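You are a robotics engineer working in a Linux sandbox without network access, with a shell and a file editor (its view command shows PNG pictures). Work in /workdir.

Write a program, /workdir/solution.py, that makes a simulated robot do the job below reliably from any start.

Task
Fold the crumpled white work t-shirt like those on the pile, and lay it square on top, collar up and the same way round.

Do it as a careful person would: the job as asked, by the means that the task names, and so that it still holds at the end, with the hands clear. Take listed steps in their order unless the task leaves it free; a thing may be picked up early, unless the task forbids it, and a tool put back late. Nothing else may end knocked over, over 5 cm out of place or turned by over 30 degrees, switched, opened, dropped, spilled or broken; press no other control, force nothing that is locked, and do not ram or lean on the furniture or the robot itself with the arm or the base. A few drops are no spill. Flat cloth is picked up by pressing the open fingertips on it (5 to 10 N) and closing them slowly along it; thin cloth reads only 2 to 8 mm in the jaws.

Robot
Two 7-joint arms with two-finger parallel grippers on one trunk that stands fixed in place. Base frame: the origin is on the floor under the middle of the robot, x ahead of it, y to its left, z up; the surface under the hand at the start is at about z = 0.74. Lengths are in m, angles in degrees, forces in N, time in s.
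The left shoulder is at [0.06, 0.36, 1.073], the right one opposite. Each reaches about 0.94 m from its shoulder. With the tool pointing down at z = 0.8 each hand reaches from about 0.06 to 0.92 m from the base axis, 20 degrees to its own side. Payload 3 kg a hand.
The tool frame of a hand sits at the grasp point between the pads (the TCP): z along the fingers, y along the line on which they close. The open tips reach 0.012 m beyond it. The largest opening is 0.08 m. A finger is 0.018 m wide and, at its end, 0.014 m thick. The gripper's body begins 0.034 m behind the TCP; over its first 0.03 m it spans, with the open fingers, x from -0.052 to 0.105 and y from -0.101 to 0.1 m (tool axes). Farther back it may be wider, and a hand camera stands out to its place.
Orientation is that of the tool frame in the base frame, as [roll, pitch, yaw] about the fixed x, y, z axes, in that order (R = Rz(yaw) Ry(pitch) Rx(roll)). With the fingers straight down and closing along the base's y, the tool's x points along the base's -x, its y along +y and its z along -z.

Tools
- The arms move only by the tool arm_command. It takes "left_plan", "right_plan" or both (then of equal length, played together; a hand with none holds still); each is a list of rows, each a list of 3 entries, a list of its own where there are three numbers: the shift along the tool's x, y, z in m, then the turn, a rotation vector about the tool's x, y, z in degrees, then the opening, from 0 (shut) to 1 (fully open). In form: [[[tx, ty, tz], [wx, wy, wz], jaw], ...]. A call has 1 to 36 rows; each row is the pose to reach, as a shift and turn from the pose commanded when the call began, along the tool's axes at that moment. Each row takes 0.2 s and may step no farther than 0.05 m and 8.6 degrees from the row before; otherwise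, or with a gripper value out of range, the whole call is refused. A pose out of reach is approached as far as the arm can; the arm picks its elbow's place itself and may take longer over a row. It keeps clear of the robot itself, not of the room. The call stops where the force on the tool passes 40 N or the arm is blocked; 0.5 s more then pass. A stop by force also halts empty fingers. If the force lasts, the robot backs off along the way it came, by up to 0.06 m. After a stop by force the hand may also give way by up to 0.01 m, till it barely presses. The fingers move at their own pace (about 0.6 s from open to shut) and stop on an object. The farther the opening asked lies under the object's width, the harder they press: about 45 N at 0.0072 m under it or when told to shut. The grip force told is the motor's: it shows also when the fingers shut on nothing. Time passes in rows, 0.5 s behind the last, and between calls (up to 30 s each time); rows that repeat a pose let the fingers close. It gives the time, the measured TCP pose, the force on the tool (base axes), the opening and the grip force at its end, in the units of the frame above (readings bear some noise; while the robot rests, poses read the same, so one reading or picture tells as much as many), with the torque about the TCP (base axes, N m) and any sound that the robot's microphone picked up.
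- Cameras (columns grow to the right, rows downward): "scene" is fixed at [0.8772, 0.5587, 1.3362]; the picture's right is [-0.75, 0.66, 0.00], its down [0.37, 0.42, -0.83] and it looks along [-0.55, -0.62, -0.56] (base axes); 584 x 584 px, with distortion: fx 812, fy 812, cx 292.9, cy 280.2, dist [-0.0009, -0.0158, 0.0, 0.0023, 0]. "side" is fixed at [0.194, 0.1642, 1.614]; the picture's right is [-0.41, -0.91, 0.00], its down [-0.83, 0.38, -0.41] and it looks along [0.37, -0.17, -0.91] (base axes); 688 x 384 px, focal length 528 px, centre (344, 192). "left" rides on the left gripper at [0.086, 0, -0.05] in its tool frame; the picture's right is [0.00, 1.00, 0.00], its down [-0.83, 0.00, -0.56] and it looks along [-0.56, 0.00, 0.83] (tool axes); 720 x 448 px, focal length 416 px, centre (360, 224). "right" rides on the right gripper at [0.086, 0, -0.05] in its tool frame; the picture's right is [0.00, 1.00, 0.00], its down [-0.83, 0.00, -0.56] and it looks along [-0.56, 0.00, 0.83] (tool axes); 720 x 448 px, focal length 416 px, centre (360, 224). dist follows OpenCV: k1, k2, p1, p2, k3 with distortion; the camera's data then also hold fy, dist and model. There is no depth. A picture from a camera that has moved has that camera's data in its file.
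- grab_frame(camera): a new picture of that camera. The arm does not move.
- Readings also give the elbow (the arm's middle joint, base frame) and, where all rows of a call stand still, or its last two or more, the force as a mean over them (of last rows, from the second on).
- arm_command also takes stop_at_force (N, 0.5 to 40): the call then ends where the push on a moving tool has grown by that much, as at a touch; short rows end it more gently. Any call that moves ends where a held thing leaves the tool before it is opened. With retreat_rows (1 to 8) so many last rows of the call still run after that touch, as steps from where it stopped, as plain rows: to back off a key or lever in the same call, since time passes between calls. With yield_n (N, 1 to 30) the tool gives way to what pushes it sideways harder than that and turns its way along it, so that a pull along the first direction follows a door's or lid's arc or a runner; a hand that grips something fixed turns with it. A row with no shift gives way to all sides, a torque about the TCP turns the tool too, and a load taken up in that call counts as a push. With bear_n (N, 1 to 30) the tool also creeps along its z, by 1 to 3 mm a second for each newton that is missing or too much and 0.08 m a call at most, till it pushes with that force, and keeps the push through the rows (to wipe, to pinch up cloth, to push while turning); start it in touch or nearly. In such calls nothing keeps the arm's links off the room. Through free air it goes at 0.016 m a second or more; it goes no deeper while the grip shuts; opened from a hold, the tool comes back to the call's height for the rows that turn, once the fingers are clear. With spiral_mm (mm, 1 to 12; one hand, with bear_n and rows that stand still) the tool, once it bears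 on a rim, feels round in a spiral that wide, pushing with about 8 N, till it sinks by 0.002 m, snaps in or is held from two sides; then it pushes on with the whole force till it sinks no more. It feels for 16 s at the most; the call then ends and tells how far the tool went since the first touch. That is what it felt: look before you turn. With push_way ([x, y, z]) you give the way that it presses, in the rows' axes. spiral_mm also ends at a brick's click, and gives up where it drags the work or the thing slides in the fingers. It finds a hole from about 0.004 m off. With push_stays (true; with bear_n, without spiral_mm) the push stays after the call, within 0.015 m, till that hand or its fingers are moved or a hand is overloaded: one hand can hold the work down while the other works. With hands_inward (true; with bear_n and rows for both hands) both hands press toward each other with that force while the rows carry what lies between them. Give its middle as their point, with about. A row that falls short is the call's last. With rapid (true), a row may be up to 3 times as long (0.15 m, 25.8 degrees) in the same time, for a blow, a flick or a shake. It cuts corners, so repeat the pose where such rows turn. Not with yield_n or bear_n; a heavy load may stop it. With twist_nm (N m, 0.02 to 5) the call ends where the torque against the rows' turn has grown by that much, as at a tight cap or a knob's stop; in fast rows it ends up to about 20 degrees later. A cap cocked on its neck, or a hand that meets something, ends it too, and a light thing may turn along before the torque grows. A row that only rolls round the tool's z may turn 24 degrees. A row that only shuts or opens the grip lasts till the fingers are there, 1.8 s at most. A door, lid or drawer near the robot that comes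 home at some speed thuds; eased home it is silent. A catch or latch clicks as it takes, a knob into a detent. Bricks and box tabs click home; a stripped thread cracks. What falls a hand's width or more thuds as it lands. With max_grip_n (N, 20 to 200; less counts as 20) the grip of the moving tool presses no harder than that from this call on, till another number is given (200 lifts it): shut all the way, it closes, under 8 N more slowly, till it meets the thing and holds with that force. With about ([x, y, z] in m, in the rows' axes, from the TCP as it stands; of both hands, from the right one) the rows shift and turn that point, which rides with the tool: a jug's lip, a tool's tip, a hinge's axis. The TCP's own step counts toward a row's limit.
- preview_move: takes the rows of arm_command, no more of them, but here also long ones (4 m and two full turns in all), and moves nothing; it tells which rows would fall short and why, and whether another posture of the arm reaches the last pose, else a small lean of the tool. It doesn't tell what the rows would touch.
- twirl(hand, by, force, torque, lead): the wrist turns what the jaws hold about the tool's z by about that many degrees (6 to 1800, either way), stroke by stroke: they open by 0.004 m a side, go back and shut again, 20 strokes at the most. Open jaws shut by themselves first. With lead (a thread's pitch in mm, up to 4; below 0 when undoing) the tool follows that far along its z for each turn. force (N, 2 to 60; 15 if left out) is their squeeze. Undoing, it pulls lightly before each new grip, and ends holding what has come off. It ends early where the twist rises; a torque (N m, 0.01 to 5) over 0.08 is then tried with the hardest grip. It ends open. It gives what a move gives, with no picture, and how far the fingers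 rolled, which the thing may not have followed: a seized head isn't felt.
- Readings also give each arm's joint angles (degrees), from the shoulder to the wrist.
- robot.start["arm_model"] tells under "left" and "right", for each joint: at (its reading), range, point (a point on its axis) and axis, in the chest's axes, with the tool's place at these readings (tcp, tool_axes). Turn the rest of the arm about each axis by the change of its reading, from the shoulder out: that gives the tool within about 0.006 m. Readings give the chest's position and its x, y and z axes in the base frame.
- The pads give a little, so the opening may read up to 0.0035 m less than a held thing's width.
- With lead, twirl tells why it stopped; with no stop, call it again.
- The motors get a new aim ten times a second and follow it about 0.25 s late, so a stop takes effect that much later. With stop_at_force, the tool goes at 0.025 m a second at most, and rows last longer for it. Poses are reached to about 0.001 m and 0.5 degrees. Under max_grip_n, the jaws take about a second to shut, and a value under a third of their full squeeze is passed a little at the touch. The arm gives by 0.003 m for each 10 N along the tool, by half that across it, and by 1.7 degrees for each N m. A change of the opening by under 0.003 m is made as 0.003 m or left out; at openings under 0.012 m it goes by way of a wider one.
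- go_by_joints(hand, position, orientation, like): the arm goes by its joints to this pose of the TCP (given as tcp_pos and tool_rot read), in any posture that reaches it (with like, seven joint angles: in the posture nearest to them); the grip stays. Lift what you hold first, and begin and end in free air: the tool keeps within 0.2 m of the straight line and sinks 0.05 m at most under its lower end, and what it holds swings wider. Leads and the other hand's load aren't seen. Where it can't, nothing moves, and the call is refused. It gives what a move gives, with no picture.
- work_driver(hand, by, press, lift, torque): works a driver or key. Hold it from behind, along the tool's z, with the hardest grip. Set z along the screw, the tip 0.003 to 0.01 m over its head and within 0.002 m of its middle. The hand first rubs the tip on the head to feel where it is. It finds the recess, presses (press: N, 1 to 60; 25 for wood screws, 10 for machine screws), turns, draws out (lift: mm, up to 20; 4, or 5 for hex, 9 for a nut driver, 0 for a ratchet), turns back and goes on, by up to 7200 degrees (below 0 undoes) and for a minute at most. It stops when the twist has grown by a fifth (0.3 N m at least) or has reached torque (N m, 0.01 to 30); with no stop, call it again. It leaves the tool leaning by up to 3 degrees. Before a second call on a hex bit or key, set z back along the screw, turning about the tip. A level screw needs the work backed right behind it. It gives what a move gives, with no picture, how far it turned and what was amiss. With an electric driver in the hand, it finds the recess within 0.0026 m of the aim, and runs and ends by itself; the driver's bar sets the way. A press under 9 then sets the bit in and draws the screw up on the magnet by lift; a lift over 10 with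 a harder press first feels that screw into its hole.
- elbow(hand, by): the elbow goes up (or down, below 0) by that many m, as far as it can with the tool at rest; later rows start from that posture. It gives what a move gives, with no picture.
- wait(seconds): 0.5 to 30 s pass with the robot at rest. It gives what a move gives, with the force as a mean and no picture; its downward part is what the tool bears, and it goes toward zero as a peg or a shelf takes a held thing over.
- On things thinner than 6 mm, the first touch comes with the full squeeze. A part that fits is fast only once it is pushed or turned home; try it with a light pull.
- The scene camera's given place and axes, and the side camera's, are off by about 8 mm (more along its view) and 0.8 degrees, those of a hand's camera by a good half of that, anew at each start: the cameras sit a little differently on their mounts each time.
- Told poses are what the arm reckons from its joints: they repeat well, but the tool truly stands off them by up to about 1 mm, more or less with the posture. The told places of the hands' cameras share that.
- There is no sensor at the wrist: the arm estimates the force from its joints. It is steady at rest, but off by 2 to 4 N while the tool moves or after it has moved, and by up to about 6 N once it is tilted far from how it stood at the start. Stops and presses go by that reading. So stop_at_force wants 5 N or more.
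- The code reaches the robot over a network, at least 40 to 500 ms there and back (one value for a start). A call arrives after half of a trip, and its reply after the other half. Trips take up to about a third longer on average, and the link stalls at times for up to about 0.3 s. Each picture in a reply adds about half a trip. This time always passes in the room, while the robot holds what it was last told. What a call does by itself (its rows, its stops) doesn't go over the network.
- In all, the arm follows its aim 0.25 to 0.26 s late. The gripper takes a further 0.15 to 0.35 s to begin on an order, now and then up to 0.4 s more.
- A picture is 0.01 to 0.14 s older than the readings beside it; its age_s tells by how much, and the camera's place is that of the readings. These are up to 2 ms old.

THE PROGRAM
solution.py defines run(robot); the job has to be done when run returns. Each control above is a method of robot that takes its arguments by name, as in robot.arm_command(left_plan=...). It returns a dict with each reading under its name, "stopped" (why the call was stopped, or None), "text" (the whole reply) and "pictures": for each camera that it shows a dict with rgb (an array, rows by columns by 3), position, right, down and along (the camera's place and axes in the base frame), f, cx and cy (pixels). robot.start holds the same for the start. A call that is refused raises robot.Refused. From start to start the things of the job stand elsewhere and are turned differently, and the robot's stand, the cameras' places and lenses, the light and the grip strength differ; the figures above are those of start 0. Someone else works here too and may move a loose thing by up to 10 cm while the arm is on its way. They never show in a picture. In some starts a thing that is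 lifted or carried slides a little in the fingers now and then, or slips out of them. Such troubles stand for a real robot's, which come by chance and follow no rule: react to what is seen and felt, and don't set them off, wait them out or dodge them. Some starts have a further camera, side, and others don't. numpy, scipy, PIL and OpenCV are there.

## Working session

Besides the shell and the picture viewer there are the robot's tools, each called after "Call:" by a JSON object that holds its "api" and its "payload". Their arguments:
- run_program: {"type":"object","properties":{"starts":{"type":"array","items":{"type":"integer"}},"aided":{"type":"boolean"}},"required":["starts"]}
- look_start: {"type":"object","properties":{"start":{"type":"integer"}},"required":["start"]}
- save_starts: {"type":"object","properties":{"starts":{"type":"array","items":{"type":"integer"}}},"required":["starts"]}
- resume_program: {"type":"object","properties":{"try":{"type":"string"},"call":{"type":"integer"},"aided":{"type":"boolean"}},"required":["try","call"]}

Start 0 reads:
time: 0.0
left_tcp_pos: [0.5774, 0.3929, 0.9823]
left_tool_rot: [-180.0, 0.0, 180.0]
left_wrist_force: [0.0, 0.0, 0.0]
left_moment: [0.0, 0.0, 0.0]
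left_grip_width: 0.08
left_grasp_force: 0.1
left_joint angles: [-4.4, 1.5, 0.8, 130.8, 0.0, 47.7, -3.6]
left_elbow: [0.1508, 0.3658, 1.3871]
right_tcp_pos: [0.5478, -0.1021, 0.9851]
right_tool_rot: [-180.0, 0.0, -180.0]
right_wrist_force: [0.0, 0.0, 0.0]
right_moment: [0.0, 0.0, 0.0]
right_grip_width: 0.08
right_grasp_force: 0.0
right_joint angles: [22.6, 6.5, 5.4, 123.8, -0.8, 49.7, 28.4]
right_elbow: [0.165, -0.3081, 1.3781]
chest position: [-0.0, 0.0001, 1.073]
chest axes: [[1.0, 0.0, 0.0], [0.0, 1.0, 0.0], [0.0, 0.0, 1.0]]
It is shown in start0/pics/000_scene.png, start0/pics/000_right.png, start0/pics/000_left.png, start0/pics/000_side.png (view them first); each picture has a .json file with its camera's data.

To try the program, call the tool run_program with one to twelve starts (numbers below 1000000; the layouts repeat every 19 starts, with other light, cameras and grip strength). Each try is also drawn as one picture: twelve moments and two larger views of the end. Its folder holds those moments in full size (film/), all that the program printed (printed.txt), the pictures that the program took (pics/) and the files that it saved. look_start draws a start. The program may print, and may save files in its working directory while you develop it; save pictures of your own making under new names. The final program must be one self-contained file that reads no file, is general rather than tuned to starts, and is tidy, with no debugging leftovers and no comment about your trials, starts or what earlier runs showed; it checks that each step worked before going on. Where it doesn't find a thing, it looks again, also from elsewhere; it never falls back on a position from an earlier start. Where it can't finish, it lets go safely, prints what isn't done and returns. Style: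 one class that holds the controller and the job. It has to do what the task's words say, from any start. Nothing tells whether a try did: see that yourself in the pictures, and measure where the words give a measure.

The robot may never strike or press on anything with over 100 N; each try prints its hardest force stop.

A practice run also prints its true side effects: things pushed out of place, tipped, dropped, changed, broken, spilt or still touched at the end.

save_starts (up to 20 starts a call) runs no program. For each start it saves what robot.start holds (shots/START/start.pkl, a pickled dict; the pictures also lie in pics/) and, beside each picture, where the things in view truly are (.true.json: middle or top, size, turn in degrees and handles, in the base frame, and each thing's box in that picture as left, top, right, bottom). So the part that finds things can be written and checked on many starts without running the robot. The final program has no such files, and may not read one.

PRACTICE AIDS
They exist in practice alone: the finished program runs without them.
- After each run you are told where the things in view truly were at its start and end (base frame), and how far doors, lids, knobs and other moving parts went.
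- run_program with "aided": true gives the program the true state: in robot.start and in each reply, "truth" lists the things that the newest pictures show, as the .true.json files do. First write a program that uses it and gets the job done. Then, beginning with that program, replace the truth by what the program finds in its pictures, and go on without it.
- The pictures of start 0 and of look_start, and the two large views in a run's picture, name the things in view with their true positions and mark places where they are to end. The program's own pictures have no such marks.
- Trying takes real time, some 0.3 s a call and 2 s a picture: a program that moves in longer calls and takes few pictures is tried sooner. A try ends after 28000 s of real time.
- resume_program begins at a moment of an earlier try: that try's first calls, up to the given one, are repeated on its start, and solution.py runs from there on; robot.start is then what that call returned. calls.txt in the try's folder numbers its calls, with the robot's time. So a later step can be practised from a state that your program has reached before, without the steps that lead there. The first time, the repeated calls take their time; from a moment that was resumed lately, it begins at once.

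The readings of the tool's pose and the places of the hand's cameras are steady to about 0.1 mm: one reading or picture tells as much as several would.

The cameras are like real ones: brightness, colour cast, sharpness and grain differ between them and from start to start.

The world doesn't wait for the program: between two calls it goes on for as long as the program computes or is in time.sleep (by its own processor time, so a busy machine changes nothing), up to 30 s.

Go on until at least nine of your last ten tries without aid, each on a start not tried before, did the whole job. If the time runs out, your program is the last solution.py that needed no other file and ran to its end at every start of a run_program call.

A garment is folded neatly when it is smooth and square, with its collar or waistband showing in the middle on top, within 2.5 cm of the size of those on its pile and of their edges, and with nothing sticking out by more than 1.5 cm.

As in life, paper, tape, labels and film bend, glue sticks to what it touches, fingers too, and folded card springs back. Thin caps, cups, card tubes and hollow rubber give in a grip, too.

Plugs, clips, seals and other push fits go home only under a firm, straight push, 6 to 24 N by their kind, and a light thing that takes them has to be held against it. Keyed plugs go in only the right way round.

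```bash
cd /workdir; ls -la; ls -laR start0 | head -50; nproc; free -g; python3 -c "import numpy, scipy, cv2, PIL; print(numpy.__version__, scipy.__version__, cv2.__version__, PIL.__version__)"; python3 --version
```

```text
total 16
drwxr-xr-x  4 agent agent 4096 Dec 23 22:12 .
drwxr-xr-x 22 root  root  4096 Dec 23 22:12 ..
drwxr-xr-x  2 agent agent 4096 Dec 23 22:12 pics
drwxr-xr-x  3 agent agent 4096 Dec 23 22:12 start0
start0:
total 12
drwxr-xr-x 3 agent agent 4096 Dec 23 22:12 .
drwxr-xr-x 4 agent agent 4096 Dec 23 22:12 ..
drwxr-xr-x 2 agent agent 4096 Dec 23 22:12 pics

start0/pics:
total 1784
drwxr-xr-x 2 agent agent   4096 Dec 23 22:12 .
drwxr-xr-x 3 agent agent   4096 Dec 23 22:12 ..
-rw-r--r-- 1 agent agent    194 Jan  1  1970 000_left.json
-rw-r--r-- 1 agent agent 386395 Jan  1  1970 000_left.png
-rw-r--r-- 1 agent agent    196 Jan  1  1970 000_right.json
-rw-r--r-- 1 agent agent 470941 Jan  1  1970 000_right.png
-rw-r--r-- 1 agent agent    274 Jan  1  1970 000_scene.json
-rw-r--r-- 1 agent agent 505201 Jan  1  1970 000_scene.png
-rw-r--r-- 1 agent agent    196 Jan  1  1970 000_side.json
-rw-r--r-- 1 agent agent 433739 Jan  1  1970 000_side.png
2
               total        used        free      shared  buff/cache   available
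Mem:               3           0           3           0           0           3
Swap:              0           0           0
2.3.5 1.16.1 4.12.0 12.3.0
Python 3.13.15
```

View /workdir/start0/pics/000_scene.png

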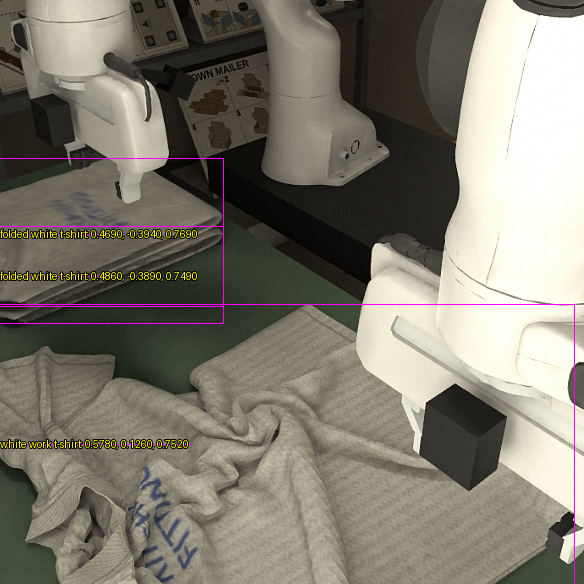

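View /workdir/start0/pics/000_right.png

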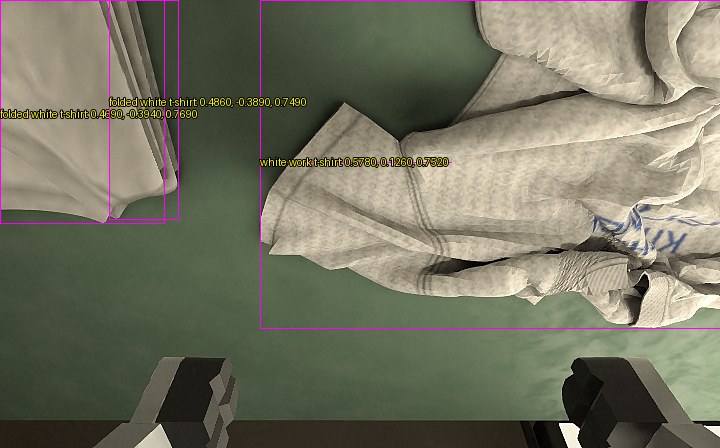

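View /workdir/start0/pics/000_left.png

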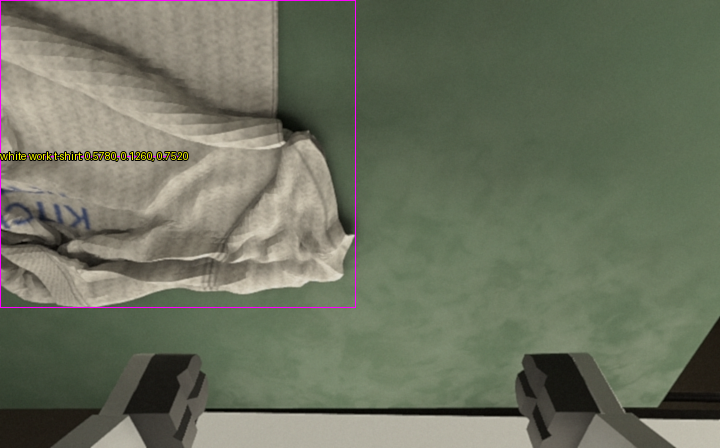

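View /workdir/start0/pics/000_side.png

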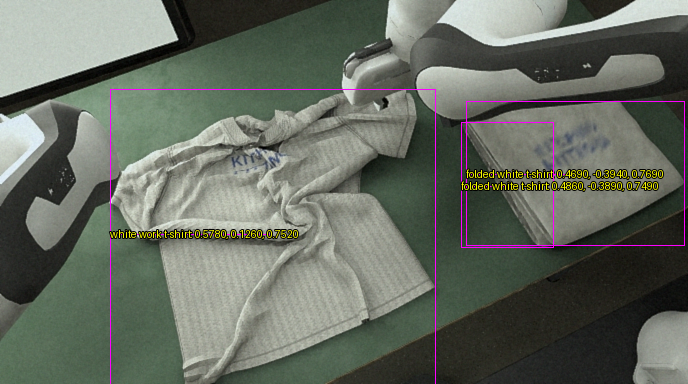

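Call:
{"api": "save_starts", "payload": {"starts": [0,1,2,3,4,5,6,7,8,9,10,11,12,13,14,15,16,17,18]}}

```text
shots/0: start.pkl, pics/000_scene.true.json, pics/000_right.true.json, pics/000_left.true.json, pics/000_side.true.json
shots/1: start.pkl, pics/000_scene.true.json, pics/000_right.true.json, pics/000_left.true.json, pics/000_side.true.json
shots/2: start.pkl, pics/000_scene.true.json, pics/000_right.true.json, pics/000_left.true.json, pics/000_side.true.json
shots/3: start.pkl, pics/000_scene.true.json, pics/000_right.true.json, pics/000_left.true.json, pics/000_side.true.json
shots/4: start.pkl, pics/000_scene.true.json, pics/000_right.true.json, pics/000_left.true.json, pics/000_side.true.json
shots/5: start.pkl, pics/000_scene.true.json, pics/000_right.true.json, pics/000_left.true.json, pics/000_side.true.json
shots/6: start.pkl, pics/000_scene.true.json, pics/000_right.true.json, pics/000_left.true.json, pics/000_side.true.json
shots/7: start.pkl, pics/000_scene.true.json, pics/000_right.true.json, pics/000_left.true.json, pics/000_side.true.json
shots/8: start.pkl, pics/000_scene.true.json, pics/000_right.true.json, pics/000_left.true.json, pics/000_side.true.json
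shots/9: start.pkl, pics/000_scene.true.json, pics/000_right.true.json, pics/000_left.true.json, pics/000_side.true.json
shots/10: start.pkl, pics/000_scene.true.json, pics/000_right.true.json, pics/000_left.true.json, pics/000_side.true.json
shots/11: start.pkl, pics/000_scene.true.json, pics/000_right.true.json, pics/000_left.true.json, pics/000_side.true.json
shots/12: start.pkl, pics/000_scene.true.json, pics/000_right.true.json, pics/000_left.true.json, pics/000_side.true.json
shots/13: start.pkl, pics/000_scene.true.json, pics/000_right.true.json, pics/000_left.true.json, pics/000_side.true.json
shots/14: start.pkl, pics/000_scene.true.json, pics/000_right.true.json, pics/000_left.true.json, pics/000_side.true.json
shots/15: start.pkl, pics/000_scene.true.json, pics/000_right.true.json, pics/000_left.true.json, pics/000_side.true.json
shots/16: start.pkl, pics/000_scene.true.json, pics/000_right.true.json, pics/000_left.true.json, pics/000_side.true.json
shots/17: start.pkl, pics/000_scene.true.json, pics/000_right.true.json, pics/000_left.true.json, pics/000_side.true.json
shots/18: start.pkl, pics/000_scene.true.json, pics/000_right.true.json, pics/000_left.true.json, pics/000_side.true.json
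```

```bash
cd /workdir; cat start0/pics/*.json; ls -la . pics
```

```text
{"position": [0.4921, 0.3925, 1.033], "right": [-0.0006, 1.0, 0.0004], "down": [0.8267, 0.0004, 0.5627], "along": [0.5627, 0.0007, -0.8267], "f": 416.3, "cx": 360.0, "cy": 224.0, "age_s": 0.098}{"position": [0.4606, -0.1023, 1.0353], "right": [-0.0005, 1.0, 0.0007], "down": [0.8265, 0.0001, 0.5629], "along": [0.5629, 0.0009, -0.8265], "f": 416.3, "cx": 360.0, "cy": 224.0, "age_s": 0.076}{"position": [0.8772, 0.5587, 1.3362], "right": [-0.7489, 0.6627, 0.0], "down": [0.3721, 0.4204, -0.8275], "along": [-0.5484, -0.6197, -0.5614], "f": 812.0, "cx": 292.9, "cy": 280.2, "fy": 812.0, "dist": [-0.0009, -0.0158, 0.0, 0.0023, 0], "model": "radial", "age_s": 0.105}{"position": [0.194, 0.1642, 1.614], "right": [-0.4138, -0.9104, 0.0], "down": [-0.8321, 0.3782, -0.4057], "along": [0.3694, -0.1679, -0.914], "f": 527.5, "cx": 344.0, "cy": 192.0, "age_s": 0.091}.:
total 20
drwxr-xr-x  5 agent agent 4096 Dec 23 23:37 .
drwxr-xr-x 22 root  root  4096 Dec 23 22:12 ..
drwxr-xr-x  2 agent agent 4096 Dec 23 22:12 pics
drwxr-xr-x 21 agent agent 4096 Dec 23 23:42 shots
drwxr-xr-x  3 agent agent 4096 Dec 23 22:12 start0

pics:
total 8
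drwxr-xr-x 2 agent agent 4096 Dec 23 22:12 .
drwxr-xr-x 5 agent agent 4096 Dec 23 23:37 ..
```

```bash
cd /workdir; cat shots/0/pics/000_side.true.json; echo; python3 - <<'E'
import pickle,json,glob,numpy as np
s=pickle.load(open('shots/0/start.pkl','rb'))
for k,v in s.items():
    if k=='pictures':
        for c,p in v.items(): print(c,{a:(b if a!='rgb' else b.shape) for a,b in p.items()})
    else: print(k,repr(v))
for i in range(19):
    s=pickle.load(open(f'shots/{i}/start.pkl','rb'))
    print(i,list(s['pictures']),s['left_tcp_pos'],s['right_tcp_pos'],s['chest position'] if 'chest position' in s else '')
    seen={}
    for f in glob.glob(f'shots/{i}/pics/*.true.json'):
        t=json.load(open(f))
        for o in (t if isinstance(t,list) else t.get('things',t)):
            o=dict(o); o.pop('box',None); seen[json.dumps(o)]=1
    for k in seen: print('   ',k)
E
```

```text
{"time_s": 0.0, "things": [{"name": "white work t-shirt", "centre": [0.578, 0.126, 0.752], "corners": [[0.322, -0.059, 0.742], [0.678, -0.199, 0.742], [0.743, 0.37, 0.749], [0.347, 0.364, 0.742]], "top_z": 0.794, "own_corners": [[0.347, 0.364, 0.742], [0.322, -0.059, 0.742], [0.681, -0.191, 0.757], [0.73, 0.374, 0.741]], "lies_open": 0.55, "neck": [0.73, 0.104, 0.745], "box": [110, 89, 435, 384]}, {"name": "folded white t-shirt", "centre": [0.469, -0.394, 0.769], "size": [0.286, 0.372, 0.02], "yaw": -89.0, "tilt": 0, "foot_top_z": [0.76, 0.779], "box": [466, 101, 684, 245]}, {"name": "folded white t-shirt", "centre": [0.486, -0.389, 0.749], "size": [0.286, 0.372, 0.02], "yaw": -91.0, "tilt": 0, "foot_top_z": [0.736, 0.762], "box": [461, 122, 553, 247]}]}
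stopped None
text 'time: 0.0\nleft_tcp_pos: [0.5774, 0.3929, 0.9823]\nleft_tool_rot: [-180.0, 0.0, 180.0]\nleft_wrist_force: [0.0, 0.0, 0.0]\nleft_moment: [0.0, 0.0, 0.0]\nleft_grip_width: 0.08\nleft_grasp_force: 0.1\nleft_joint angles: [-4.4, 1.5, 0.8, 130.8, 0.0, 47.7, -3.6]\nleft_elbow: [0.1508, 0.3658, 1.3871]\nright_tcp_pos: [0.5478, -0.1021, 0.9851]\nright_tool_rot: [-180.0, 0.0, -180.0]\nright_wrist_force: [0.0, 0.0, 0.0]\nright_moment: [0.0, 0.0, 0.0]\nright_grip_width: 0.08\nright_grasp_force: 0.0\nright_joint angles: [22.6, 6.5, 5.4, 123.8, -0.8, 49.7, 28.4]\nright_elbow: [0.165, -0.3081, 1.3781]\nchest position: [-0.0, 0.0001, 1.073]\nchest axes: [[1.0, 0.0, 0.0], [0.0, 1.0, 0.0], [0.0, 0.0, 1.0]]'
time 0.0
left_tcp_pos [0.5774, 0.3929, 0.9823]
left_tool_rot [-180.0, 0.0, 180.0]
left_wrist_force [0.0, 0.0, 0.0]
left_moment [0.0, 0.0, 0.0]
left_grip_width 0.08
left_grasp_force 0.1
left_joint angles [-4.4, 1.5, 0.8, 130.8, 0.0, 47.7, -3.6]
left_elbow [0.1508, 0.3658, 1.3871]
right_tcp_pos [0.5478, -0.1021, 0.9851]
right_tool_rot [-180.0, 0.0, -180.0]
right_wrist_force [0.0, 0.0, 0.0]
right_moment [0.0, 0.0, 0.0]
right_grip_width 0.08
right_grasp_force 0.0
right_joint angles [22.6, 6.5, 5.4, 123.8, -0.8, 49.7, 28.4]
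right_elbow [0.165, -0.3081, 1.3781]
chest position [-0.0, 0.0001, 1.073]
chest axes [[1.0, 0.0, 0.0], [0.0, 1.0, 0.0], [0.0, 0.0, 1.0]]
scene {'position': array([0.8772, 0.5587, 1.3362]), 'right': array([-0.7489,  0.6627,  0.    ]), 'down': array([ 0.3721,  0.4204, -0.8275]), 'along': array([-0.5484, -0.6197, -0.5614]), 'f': 812.0, 'cx': 292.9, 'cy': 280.2, 'fy': 812.0, 'dist': array([-0.0009, -0.0158,  0.    ,  0.0023,  0.    ]), 'model': 'radial', 'age_s': 0.105, 'rgb': (584, 584, 3)}
right {'position': array([ 0.4606, -0.1023,  1.0353]), 'right': array([-5.e-04,  1.e+00,  7.e-04]), 'down': array([8.265e-01, 1.000e-04, 5.629e-01]), 'along': array([ 0.5629,  0.0009, -0.8265]), 'f': 416.3, 'cx': 360.0, 'cy': 224.0, 'age_s': 0.076, 'rgb': (448, 720, 3)}
left {'position': array([0.4921, 0.3925, 1.033 ]), 'right': array([-6.e-04,  1.e+00,  4.e-04]), 'down': array([8.267e-01, 4.000e-04, 5.627e-01]), 'along': array([ 5.627e-01,  7.000e-04, -8.267e-01]), 'f': 416.3, 'cx': 360.0, 'cy': 224.0, 'age_s': 0.098, 'rgb': (448, 720, 3)}
side {'position': array([0.194 , 0.1642, 1.614 ]), 'right': array([-0.4138, -0.9104,  0.    ]), 'down': array([-0.8321,  0.3782, -0.4057]), 'along': array([ 0.3694, -0.1679, -0.914 ]), 'f': 527.5, 'cx': 344.0, 'cy': 192.0, 'age_s': 0.091, 'rgb': (384, 688, 3)}
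arm_model {'left': {'at': [-4.4, 1.54, 0.77, 130.76, -0.03, 47.7, -3.58], 'range': [[-164.0, 164.0], [-99.0, 99.0], [-164.0, 164.0], [6.0, 174.0], [-164.0, 164.0], [-33.0, 179.0], [-209.0, 119.0]], 'point': [[0.06, 0.36, 0.0], [0.06, 0.36, 0.0], [0.0685, 0.3607, 0.3159], [0.1508, 0.3659, 0.3137], [0.4897, 0.3874, 0.1162], [0.4897, 0.3874, 0.1162], [0.5775, 0.3929, 0.0092]], 'axis': [[0.0, 0.0, -1.0], [-0.0768, 0.997, 0.0], [-0.0269, -0.0021, -0.9996], [-0.0634, 0.998, -0.0004], [-0.7382, -0.0467, 0.673], [-0.0631, 0.998, 0.0], [0.0, 0.0, 1.0]], 'slides': [False, False, False, False, False, False, False], 'tcp': [0.5775, 0.3929, -0.0908], 'tool_axes': [[-1.0, -0.0007, 0.0], [-0.0007, 1.0, 0.0], [0.0, 0.0, -1.0]]}, 'right': {'at': [22.57, 6.5, 5.39, 123.83, -0.79, 49.69, 28.42], 'range': [[-164.0, 164.0], [-99.0, 99.0], [-164.0, 164.0], [6.0, 174.0], [-164.0, 164.0], [-33.0, 179.0], [-209.0, 119.0]], 'point': [[0.06, -0.36, 0.0], [0.06, -0.36, 0.0], [0.0931, -0.3463, 0.314], [0.1654, -0.3078, 0.3047], [0.4704, -0.1439, 0.1192], [0.4704, -0.1439, 0.1192], [0.5478, -0.102, 0.0122]], 'axis': [[0.0, 0.0, 1.0], [-0.3838, 0.9234, 0.0], [0.1046, 0.0435, 0.9936], [-0.4682, 0.8835, 0.0106], [0.6706, 0.3632, -0.6468], [-0.4762, 0.8794, 0.0001], [0.0002, 0.0002, -1.0]], 'slides': [False, False, False, False, False, False, False], 'tcp': [0.5478, -0.102, -0.0878], 'tool_axes': [[-1.0, -0.0002, -0.0001], [-0.0002, 1.0, 0.0002], [0.0002, 0.0002, -1.0]]}}
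0 ['scene', 'right', 'left', 'side'] [0.5774, 0.3929, 0.9823] [0.5478, -0.1021, 0.9851] [-0.0, 0.0001, 1.073]
    {"name": "white work t-shirt", "centre": [0.578, 0.126, 0.752], "corners": [[0.322, -0.059, 0.742], [0.678, -0.199, 0.742], [0.743, 0.37, 0.749], [0.347, 0.364, 0.742]], "top_z": 0.794, "own_corners": [[0.347, 0.364, 0.742], [0.322, -0.059, 0.742], [0.681, -0.191, 0.757], [0.73, 0.374, 0.741]], "lies_open": 0.55, "neck": [0.73, 0.104, 0.745]}
    {"name": "folded white t-shirt", "centre": [0.469, -0.394, 0.769], "size": [0.286, 0.372, 0.02], "yaw": -89.0, "tilt": 0, "foot_top_z": [0.76, 0.779]}
    {"name": "folded white t-shirt", "centre": [0.486, -0.389, 0.749], "size": [0.286, 0.372, 0.02], "yaw": -91.0, "tilt": 0, "foot_top_z": [0.736, 0.762]}
1 ['scene', 'right', 'left', 'side'] [0.5956, 0.2179, 0.994] [0.4861, -0.2437, 1.0163] [0.0, 0.0001, 1.073]
    {"name": "white work t-shirt", "centre": [0.666, 0.024, 0.752], "corners": [[0.412, -0.166, 0.742], [0.771, -0.299, 0.742], [0.826, 0.271, 0.749], [0.43, 0.258, 0.742]], "top_z": 0.795, "own_corners": [[0.43, 0.258, 0.742], [0.412, -0.166, 0.742], [0.774, -0.291, 0.757], [0.813, 0.274, 0.741]], "lies_open": 0.55, "neck": [0.819, 0.005, 0.745]}
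    {"name": "folded white t-shirt", "centre": [0.569, -0.494, 0.769], "size": [0.286, 0.372, 0.02], "yaw": -89.0, "tilt": 0, "foot_top_z": [0.76, 0.779]}
    {"name": "folded white t-shirt", "centre": [0.586, -0.489, 0.749], "size": [0.286, 0.372, 0.02], "yaw": -91.0, "tilt": 0, "foot_top_z": [0.736, 0.762]}
2 ['scene', 'right', 'left', 'side'] [0.5449, 0.274, 1.0292] [0.5287, -0.1836, 1.0726] [-0.0001, -0.0001, 1.0729]
    {"name": "white work t-shirt", "centre": [0.604, 0.107, 0.752], "corners": [[0.34, 0.309, 0.742], [0.377, -0.114, 0.742], [0.749, -0.201, 0.742], [0.732, 0.371, 0.749]], "top_z": 0.794, "own_corners": [[0.34, 0.309, 0.742], [0.377, -0.114, 0.742], [0.75, -0.192, 0.757], [0.718, 0.373, 0.741]], "lies_open": 0.55, "neck": [0.758, 0.107, 0.745]}
    {"name": "folded white t-shirt", "centre": [0.519, -0.444, 0.769], "size": [0.286, 0.372, 0.02], "yaw": -89.0, "tilt": 0, "foot_top_z": [0.76, 0.779]}
    {"name": "folded white t-shirt", "centre": [0.536, -0.439, 0.749], "size": [0.286, 0.372, 0.02], "yaw": -91.0, "tilt": 0, "foot_top_z": [0.736, 0.762]}
3 ['scene', 'right', 'left', 'side'] [0.5087, 0.1619, 1.0] [0.5415, -0.3005, 1.0151] [0.0001, -0.0001, 1.0728]
    {"name": "white work t-shirt", "centre": [0.567, -0.074, 0.752], "corners": [[0.31, -0.261, 0.742], [0.667, -0.399, 0.742], [0.731, 0.169, 0.749], [0.334, 0.163, 0.742]], "top_z": 0.795, "own_corners": [[0.334, 0.163, 0.742], [0.31, -0.261, 0.742], [0.669, -0.391, 0.757], [0.717, 0.173, 0.741]], "lies_open": 0.55, "neck": [0.719, -0.096, 0.745]}
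    {"name": "folded white t-shirt", "centre": [0.469, -0.594, 0.769], "size": [0.286, 0.372, 0.02], "yaw": -89.0, "tilt": 0, "foot_top_z": [0.76, 0.779]}
    {"name": "folded white t-shirt", "centre": [0.486, -0.589, 0.749], "size": [0.286, 0.372, 0.02], "yaw": -91.0, "tilt": 0, "foot_top_z": [0.736, 0.762]}
4 ['scene', 'right', 'left', 'side'] [0.4928, 0.1862, 1.0361] [0.6348, -0.2712, 0.9981] [0.0001, 0.0001, 1.073]
    {"name": "white work t-shirt", "centre": [0.546, -0.019, 0.752], "corners": [[0.286, 0.188, 0.742], [0.315, -0.236, 0.742], [0.686, -0.329, 0.742], [0.678, 0.243, 0.749]], "top_z": 0.794, "own_corners": [[0.286, 0.188, 0.742], [0.315, -0.236, 0.742], [0.687, -0.32, 0.757], [0.664, 0.246, 0.741]], "lies_open": 0.55, "neck": [0.699, -0.022, 0.745]}
    {"name": "folded white t-shirt", "centre": [0.469, -0.544, 0.769], "size": [0.286, 0.372, 0.02], "yaw": -89.0, "tilt": 0, "foot_top_z": [0.76, 0.779]}
    {"name": "folded white t-shirt", "centre": [0.486, -0.539, 0.749], "size": [0.286, 0.372, 0.02], "yaw": -91.0, "tilt": 0, "foot_top_z": [0.736, 0.762]}
5 ['scene', 'right', 'left', 'side'] [0.4613, 0.2531, 1.0132] [0.5609, -0.2127, 1.0534] [-0.0002, 0.0001, 1.073]
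    {"name": "white work t-shirt", "centre": [0.554, 0.088, 0.752], "corners": [[0.28, 0.275, 0.742], [0.34, -0.145, 0.742], [0.717, -0.21, 0.742], [0.667, 0.36, 0.749]], "top_z": 0.794, "own_corners": [[0.28, 0.275, 0.742], [0.34, -0.145, 0.742], [0.718, -0.202, 0.757], [0.653, 0.361, 0.741]], "lies_open": 0.55, "neck": [0.707, 0.097, 0.745]}
    {"name": "folded white t-shirt", "centre": [0.469, -0.444, 0.769], "size": [0.286, 0.372, 0.02], "yaw": -89.0, "tilt": 0, "foot_top_z": [0.76, 0.779]}
    {"name": "folded white t-shirt", "centre": [0.486, -0.439, 0.749], "size": [0.286, 0.372, 0.02], "yaw": -91.0, "tilt": 0, "foot_top_z": [0.736, 0.762]}
6 ['scene', 'right', 'left', 'side'] [0.437, 0.2772, 1.0835] [0.508, -0.0947, 1.0728] [0.0002, 0.0001, 1.0732]
    {"name": "white work t-shirt", "centre": [0.545, 0.146, 0.752], "corners": [[0.271, -0.013, 0.742], [0.612, -0.188, 0.742], [0.734, 0.372, 0.749], [0.339, 0.406, 0.742]], "top_z": 0.794, "own_corners": [[0.339, 0.406, 0.742], [0.271, -0.013, 0.742], [0.615, -0.18, 0.757], [0.721, 0.377, 0.741]], "lies_open": 0.55, "neck": [0.694, 0.109, 0.745]}
    {"name": "folded white t-shirt", "centre": [0.419, -0.394, 0.769], "size": [0.286, 0.372, 0.02], "yaw": -89.0, "tilt": 0, "foot_top_z": [0.76, 0.779]}
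    {"name": "folded white t-shirt", "centre": [0.436, -0.389, 0.749], "size": [0.286, 0.372, 0.02], "yaw": -91.0, "tilt": 0, "foot_top_z": [0.736, 0.762]}
7 ['scene', 'right', 'left', 'side'] [0.5733, 0.3409, 1.0391] [0.6534, -0.1649, 1.0403] [-0.0, -0.0002, 1.0728]
    {"name": "white work t-shirt", "centre": [0.649, 0.069, 0.752], "corners": [[0.398, 0.289, 0.742], [0.407, -0.136, 0.742], [0.774, -0.247, 0.742], [0.794, 0.325, 0.749]], "top_z": 0.795, "own_corners": [[0.398, 0.289, 0.742], [0.407, -0.136, 0.742], [0.776, -0.239, 0.757], [0.78, 0.328, 0.741]], "lies_open": 0.55, "neck": [0.802, 0.059, 0.746]}
    {"name": "folded white t-shirt", "centre": [0.569, -0.444, 0.769], "size": [0.286, 0.372, 0.02], "yaw": -89.0, "tilt": 0, "foot_top_z": [0.76, 0.779]}
    {"name": "folded white t-shirt", "centre": [0.586, -0.439, 0.749], "size": [0.286, 0.372, 0.02], "yaw": -91.0, "tilt": 0, "foot_top_z": [0.736, 0.762]}
8 ['scene', 'right', 'left', 'side'] [0.4973, 0.282, 1.0852] [0.4963, -0.1686, 1.0742] [0.0, 0.0001, 1.073]
    {"name": "white work t-shirt", "centre": [0.659, 0.081, 0.752], "corners": [[0.405, 0.296, 0.742], [0.422, -0.128, 0.742], [0.79, -0.232, 0.742], [0.799, 0.34, 0.749]], "top_z": 0.794, "own_corners": [[0.405, 0.296, 0.742], [0.422, -0.128, 0.742], [0.792, -0.224, 0.757], [0.785, 0.343, 0.741]], "lies_open": 0.55, "neck": [0.812, 0.074, 0.745]}
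    {"name": "folded white t-shirt", "centre": [0.569, -0.444, 0.769], "size": [0.286, 0.372, 0.02], "yaw": -89.0, "tilt": 0, "foot_top_z": [0.76, 0.779]}
    {"name": "folded white t-shirt", "centre": [0.586, -0.439, 0.749], "size": [0.286, 0.372, 0.02], "yaw": -91.0, "tilt": 0, "foot_top_z": [0.736, 0.762]}
9 ['scene', 'right', 'left', 'side'] [0.5036, 0.2854, 1.0795] [0.6389, -0.1564, 0.9951] [-0.0001, 0.0001, 1.0731]
    {"name": "white work t-shirt", "centre": [0.695, 0.155, 0.752], "corners": [[0.432, 0.358, 0.742], [0.467, -0.065, 0.742], [0.84, -0.153, 0.742], [0.824, 0.419, 0.749]], "top_z": 0.794, "own_corners": [[0.432, 0.358, 0.742], [0.467, -0.065, 0.742], [0.841, -0.145, 0.757], [0.81, 0.421, 0.741]], "lies_open": 0.55, "neck": [0.849, 0.154, 0.745]}
    {"name": "folded white t-shirt", "centre": [0.569, -0.394, 0.769], "size": [0.286, 0.372, 0.02], "yaw": -89.0, "tilt": 0, "foot_top_z": [0.76, 0.779]}
    {"name": "folded white t-shirt", "centre": [0.586, -0.389, 0.749], "size": [0.286, 0.372, 0.02], "yaw": -91.0, "tilt": 0, "foot_top_z": [0.736, 0.762]}
10 ['scene', 'right', 'left', 'side'] [0.4827, 0.2388, 1.0407] [0.5771, -0.2749, 1.0656] [-0.0001, 0.0, 1.0732]
    {"name": "white work t-shirt", "centre": [0.537, 0.046, 0.752], "corners": [[0.28, -0.139, 0.742], [0.636, -0.279, 0.742], [0.701, 0.29, 0.749], [0.305, 0.285, 0.742]], "top_z": 0.795, "own_corners": [[0.305, 0.285, 0.742], [0.28, -0.139, 0.742], [0.639, -0.27, 0.757], [0.688, 0.294, 0.741]], "lies_open": 0.55, "neck": [0.689, 0.025, 0.745]}
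    {"name": "folded white t-shirt", "centre": [0.419, -0.494, 0.769], "size": [0.286, 0.372, 0.02], "yaw": -89.0, "tilt": 0, "foot_top_z": [0.76, 0.779]}
    {"name": "folded white t-shirt", "centre": [0.436, -0.489, 0.749], "size": [0.286, 0.372, 0.02], "yaw": -91.0, "tilt": 0, "foot_top_z": [0.736, 0.762]}
11 ['scene', 'right', 'left', 'side'] [0.5178, 0.2755, 1.0087] [0.6259, -0.1676, 0.9981] [-0.0001, -0.0001, 1.073]
    {"name": "white work t-shirt", "centre": [0.535, 0.09, 0.752], "corners": [[0.256, 0.272, 0.742], [0.325, -0.147, 0.742], [0.703, -0.205, 0.742], [0.642, 0.364, 0.749]], "top_z": 0.795, "own_corners": [[0.256, 0.272, 0.742], [0.325, -0.147, 0.742], [0.704, -0.197, 0.757], [0.628, 0.365, 0.741]], "lies_open": 0.55, "neck": [0.688, 0.103, 0.746]}
    {"name": "folded white t-shirt", "centre": [0.419, -0.444, 0.769], "size": [0.286, 0.372, 0.02], "yaw": -89.0, "tilt": 0, "foot_top_z": [0.76, 0.779]}
    {"name": "folded white t-shirt", "centre": [0.436, -0.439, 0.749], "size": [0.286, 0.372, 0.02], "yaw": -91.0, "tilt": 0, "foot_top_z": [0.736, 0.762]}
12 ['scene', 'right', 'left', 'side'] [0.6414, 0.2147, 1.0421] [0.5005, -0.3313, 1.0332] [0.0, 0.0001, 1.073]
    {"name": "white work t-shirt", "centre": [0.514, 0.0, 0.752], "corners": [[0.236, 0.183, 0.742], [0.303, -0.236, 0.742], [0.681, -0.296, 0.742], [0.623, 0.273, 0.749]], "top_z": 0.794, "own_corners": [[0.236, 0.183, 0.742], [0.303, -0.236, 0.742], [0.682, -0.288, 0.757], [0.609, 0.274, 0.741]], "lies_open": 0.55, "neck": [0.667, 0.011, 0.745]}
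    {"name": "folded white t-shirt", "centre": [0.419, -0.544, 0.769], "size": [0.286, 0.372, 0.02], "yaw": -89.0, "tilt": 0, "foot_top_z": [0.76, 0.779]}
    {"name": "folded white t-shirt", "centre": [0.436, -0.539, 0.749], "size": [0.286, 0.372, 0.02], "yaw": -91.0, "tilt": 0, "foot_top_z": [0.736, 0.762]}
13 ['scene', 'right', 'left', 'side'] [0.563, 0.3047, 1.0617] [0.6487, -0.2088, 1.0784] [0.0, -0.0001, 1.0731]
    {"name": "white work t-shirt", "centre": [0.577, 0.044, 0.752], "corners": [[0.309, -0.125, 0.742], [0.656, -0.286, 0.742], [0.748, 0.287, 0.75], [0.359, 0.296, 0.742]], "top_z": 0.794, "own_corners": [[0.359, 0.296, 0.742], [0.309, -0.125, 0.742], [0.659, -0.278, 0.757], [0.742, 0.282, 0.741]], "lies_open": 0.55, "neck": [0.727, 0.013, 0.746]}
14 ['scene', 'right', 'left', 'side'] [0.6172, 0.2358, 0.9996] [0.6145, -0.2447, 1.0847] [-0.0, 0.0002, 1.0727]
    {"name": "white work t-shirt", "centre": [0.606, 0.049, 0.752], "corners": [[0.354, 0.265, 0.742], [0.367, -0.159, 0.742], [0.735, -0.266, 0.742], [0.748, 0.306, 0.749]], "top_z": 0.794, "own_corners": [[0.354, 0.265, 0.742], [0.367, -0.159, 0.742], [0.736, -0.258, 0.757], [0.735, 0.309, 0.741]], "lies_open": 0.54, "neck": [0.76, 0.041, 0.746]}
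    {"name": "folded white t-shirt", "centre": [0.519, -0.494, 0.769], "size": [0.286, 0.372, 0.02], "yaw": -89.0, "tilt": 0, "foot_top_z": [0.76, 0.779]}
    {"name": "folded white t-shirt", "centre": [0.536, -0.489, 0.749], "size": [0.286, 0.372, 0.02], "yaw": -91.0, "tilt": 0, "foot_top_z": [0.736, 0.762]}
15 ['scene', 'right', 'left', 'side'] [0.4955, 0.2426, 1.0795] [0.5417, -0.1306, 1.0521] [0.0, 0.0001, 1.0731]
    {"name": "white work t-shirt", "centre": [0.571, 0.104, 0.752], "corners": [[0.292, 0.285, 0.742], [0.361, -0.133, 0.742], [0.74, -0.19, 0.742], [0.677, 0.378, 0.749]], "top_z": 0.794, "own_corners": [[0.292, 0.285, 0.742], [0.361, -0.133, 0.742], [0.741, -0.182, 0.757], [0.663, 0.379, 0.741]], "lies_open": 0.55, "neck": [0.724, 0.116, 0.746]}
    {"name": "folded white t-shirt", "centre": [0.469, -0.444, 0.769], "size": [0.286, 0.372, 0.02], "yaw": -89.0, "tilt": 0, "foot_top_z": [0.76, 0.779]}
    {"name": "folded white t-shirt", "centre": [0.486, -0.439, 0.749], "size": [0.286, 0.372, 0.02], "yaw": -91.0, "tilt": 0, "foot_top_z": [0.736, 0.762]}
16 ['scene', 'right', 'left', 'side'] [0.4559, 0.3121, 1.0089] [0.6182, -0.1521, 1.0413] [0.0002, -0.0002, 1.073]
    {"name": "white work t-shirt", "centre": [0.532, 0.087, 0.752], "corners": [[0.263, 0.282, 0.742], [0.311, -0.14, 0.742], [0.686, -0.216, 0.742], [0.652, 0.355, 0.749]], "top_z": 0.794, "own_corners": [[0.263, 0.282, 0.742], [0.311, -0.14, 0.742], [0.687, -0.207, 0.757], [0.638, 0.357, 0.741]], "lies_open": 0.55, "neck": [0.685, 0.092, 0.745]}
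    {"name": "folded white t-shirt", "centre": [0.419, -0.444, 0.769], "size": [0.286, 0.372, 0.02], "yaw": -89.0, "tilt": 0, "foot_top_z": [0.76, 0.779]}
17 ['scene', 'right', 'left', 'side'] [0.6516, 0.2201, 1.0862] [0.6061, -0.324, 1.023] [0.0, -0.0001, 1.073]
    {"name": "white work t-shirt", "centre": [0.567, 0.066, 0.752], "corners": [[0.309, -0.119, 0.742], [0.665, -0.259, 0.742], [0.732, 0.309, 0.749], [0.336, 0.305, 0.742]], "top_z": 0.794, "own_corners": [[0.336, 0.305, 0.742], [0.309, -0.119, 0.742], [0.668, -0.251, 0.757], [0.719, 0.313, 0.741]], "lies_open": 0.55, "neck": [0.718, 0.043, 0.746]}
    {"name": "folded white t-shirt", "centre": [0.469, -0.494, 0.769], "size": [0.286, 0.372, 0.02], "yaw": -89.0, "tilt": 0, "foot_top_z": [0.76, 0.779]}
    {"name": "folded white t-shirt", "centre": [0.486, -0.489, 0.749], "size": [0.286, 0.372, 0.02], "yaw": -91.0, "tilt": 0, "foot_top_z": [0.736, 0.762]}
18 ['scene', 'right', 'left', 'side'] [0.5242, 0.2235, 1.0276] [0.5367, -0.1267, 1.0319] [0.0, -0.0002, 1.0733]
    {"name": "white work t-shirt", "centre": [0.508, 0.079, 0.752], "corners": [[0.252, -0.109, 0.742], [0.609, -0.246, 0.742], [0.67, 0.323, 0.749], [0.273, 0.315, 0.742]], "top_z": 0.795, "own_corners": [[0.273, 0.315, 0.742], [0.252, -0.109, 0.742], [0.612, -0.238, 0.757], [0.657, 0.327, 0.741]], "lies_open": 0.55, "neck": [0.66, 0.058, 0.746]}
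    {"name": "folded white t-shirt", "centre": [0.419, -0.444, 0.769], "size": [0.286, 0.372, 0.02], "yaw": -89.0, "tilt": 0, "foot_top_z": [0.76, 0.779]}
    {"name": "folded white t-shirt", "centre": [0.436, -0.439, 0.749], "size": [0.286, 0.372, 0.02], "yaw": -91.0, "tilt": 0, "foot_top_z": [0.736, 0.762]}
```

```bash
cd /workdir; mkdir -p v; python3 - <<'E'
import pickle,numpy as np,cv2
for cam,cols,sc in (('side',4,0.7),('scene',5,0.6)):
    ims=[]
    for i in range(19):
        s=pickle.load(open(f'shots/{i}/start.pkl','rb'))
        p=s['pictures'][cam]
        im=cv2.cvtColor(p['rgb'],cv2.COLOR_RGB2BGR)
        print(i,cam,im.shape,p['position'],p['along'],p['f'])
        W,H=(480,270) if cam=='side' else (360,360)
        k=min(W/im.shape[1],H/im.shape[0]); im=cv2.resize(im,None,fx=k,fy=k,interpolation=cv2.INTER_AREA)
        c=np.zeros((H,W,3),np.uint8); c[:im.shape[0],:im.shape[1]]=im[:H,:W]
        cv2.putText(c,str(i),(5,20),0,0.7,(0,255,255),2); ims.append(c)
    while len(ims)%cols: ims.append(np.zeros_like(ims[0]))
    cv2.imwrite(f'v/all_{cam}.jpg',np.vstack([np.hstack(ims[r:r+cols]) for r in range(0,len(ims),cols)]))
E
```

```text
0 side (384, 688, 3) [0.194  0.1642 1.614 ] [ 0.3694 -0.1679 -0.914 ] 527.5
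1 side (384, 688, 3) [0.3385 0.1128 1.5798] [ 0.3202 -0.2084 -0.9241] 527.5
2 side (384, 688, 3) [0.3106 0.0117 1.6258] [ 0.2686  0.0581 -0.9615] 527.5
3 side (384, 688, 3) [ 0.2524 -0.0582  1.618 ] [ 0.2899 -0.0309 -0.9566] 527.5
4 side (384, 688, 3) [0.2131 0.1029 1.6008] [ 0.3896 -0.2802 -0.8773] 527.5
5 side (384, 688, 3) [0.5107 0.0046 1.6582] [-0.142   0.056  -0.9883] 527.5
6 side (384, 688, 3) [0.2055 0.1649 1.6004] [ 0.3453 -0.184  -0.9203] 527.5
7 side (384, 688, 3) [0.2799 0.0124 1.6277] [ 0.3863  0.0492 -0.9211] 527.5
8 side (384, 688, 3) [0.4565 0.0532 1.6403] [ 0.1142 -0.0109 -0.9934] 527.5
9 side (384, 688, 3) [0.3022 0.1539 1.59  ] [ 0.3765 -0.1812 -0.9085] 527.5
10 side (384, 688, 3) [0.1827 0.1525 1.6494] [ 0.3781 -0.3066 -0.8735] 527.5
11 side (384, 688, 3) [0.2777 0.0164 1.6492] [ 0.1586  0.032  -0.9868] 527.5
12 side (384, 688, 3) [ 0.2719 -0.2586  1.6789] [ 0.2024  0.4523 -0.8686] 527.5
13 side (384, 688, 3) [0.1579 0.0452 1.6487] [ 0.4552 -0.1422 -0.879 ] 527.5
14 side (384, 688, 3) [0.2449 0.1258 1.6343] [ 0.4008 -0.2678 -0.8761] 527.5
15 side (384, 688, 3) [0.172  0.132  1.5659] [ 0.4414 -0.1897 -0.8771] 527.5
16 side (384, 688, 3) [0.5145 0.1042 1.6805] [-0.1865 -0.0936 -0.978 ] 527.5
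17 side (384, 688, 3) [0.6394 0.0656 1.7024] [-0.2708 -0.0901 -0.9584] 527.5
18 side (384, 688, 3) [0.2251 0.0074 1.5961] [ 0.2617  0.0526 -0.9637] 527.5
0 scene (584, 584, 3) [0.8772 0.5587 1.3362] [-0.5484 -0.6197 -0.5614] 812.0
1 scene (584, 584, 3) [0.986  0.0372 1.4368] [-0.6596 -0.0525 -0.7498] 660.5
2 scene (584, 584, 3) [ 1.2582 -0.1017  1.63  ] [-0.7309  0.1392 -0.6681] 812.0
3 scene (584, 584, 3) [ 1.0956 -0.5571  1.592 ] [-0.6003  0.4829 -0.6375] 812.0
4 scene (584, 584, 3) [ 0.8962 -0.1324  1.5127] [-0.5824  0.2509 -0.7733] 812.0
5 scene (584, 584, 3) [0.8827 0.455  1.3082] [-0.5731 -0.6016 -0.5565] 766.6
6 scene (584, 584, 3) [ 0.9316 -0.0294  1.3598] [-0.7516  0.1692 -0.6375] 757.2
7 scene (584, 584, 3) [0.2277 0.6487 1.3193] [ 0.4552 -0.7587 -0.4659] 812.0
8 scene (584, 584, 3) [1.0107 0.328  1.3682] [-0.7013 -0.3317 -0.631 ] 747.5
9 scene (584, 584, 3) [0.8455 0.5272 1.3706] [-0.4254 -0.6122 -0.6666] 812.0
10 scene (584, 584, 3) [ 1.0215 -0.1001  1.398 ] [-0.7857  0.0874 -0.6125] 579.8
11 scene (584, 584, 3) [ 0.8721 -0.1146  1.5004] [-0.5772  0.3158 -0.753 ] 812.0
12 scene (584, 584, 3) [ 0.8926 -0.4033  1.4863] [-0.4929  0.5556 -0.6696] 812.0
13 scene (584, 584, 3) [ 0.375  -0.6125  1.3431] [ 0.1955  0.8543 -0.4815] 716.7
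14 scene (584, 584, 3) [ 1.026  -0.1261  1.4367] [-0.7175  0.165  -0.6768] 596.2
15 scene (584, 584, 3) [ 0.3422 -0.4834  1.3246] [ 0.172   0.8434 -0.5091] 812.0
16 scene (584, 584, 3) [0.8217 0.546  1.3807] [-0.4612 -0.6633 -0.5894] 784.5
17 scene (584, 584, 3) [ 0.1577 -0.6099  1.4096] [ 0.4931  0.7189 -0.49  ] 710.4
18 scene (584, 584, 3) [0.2681 0.607  1.3141] [ 0.2186 -0.8173 -0.533 ] 812.0
```

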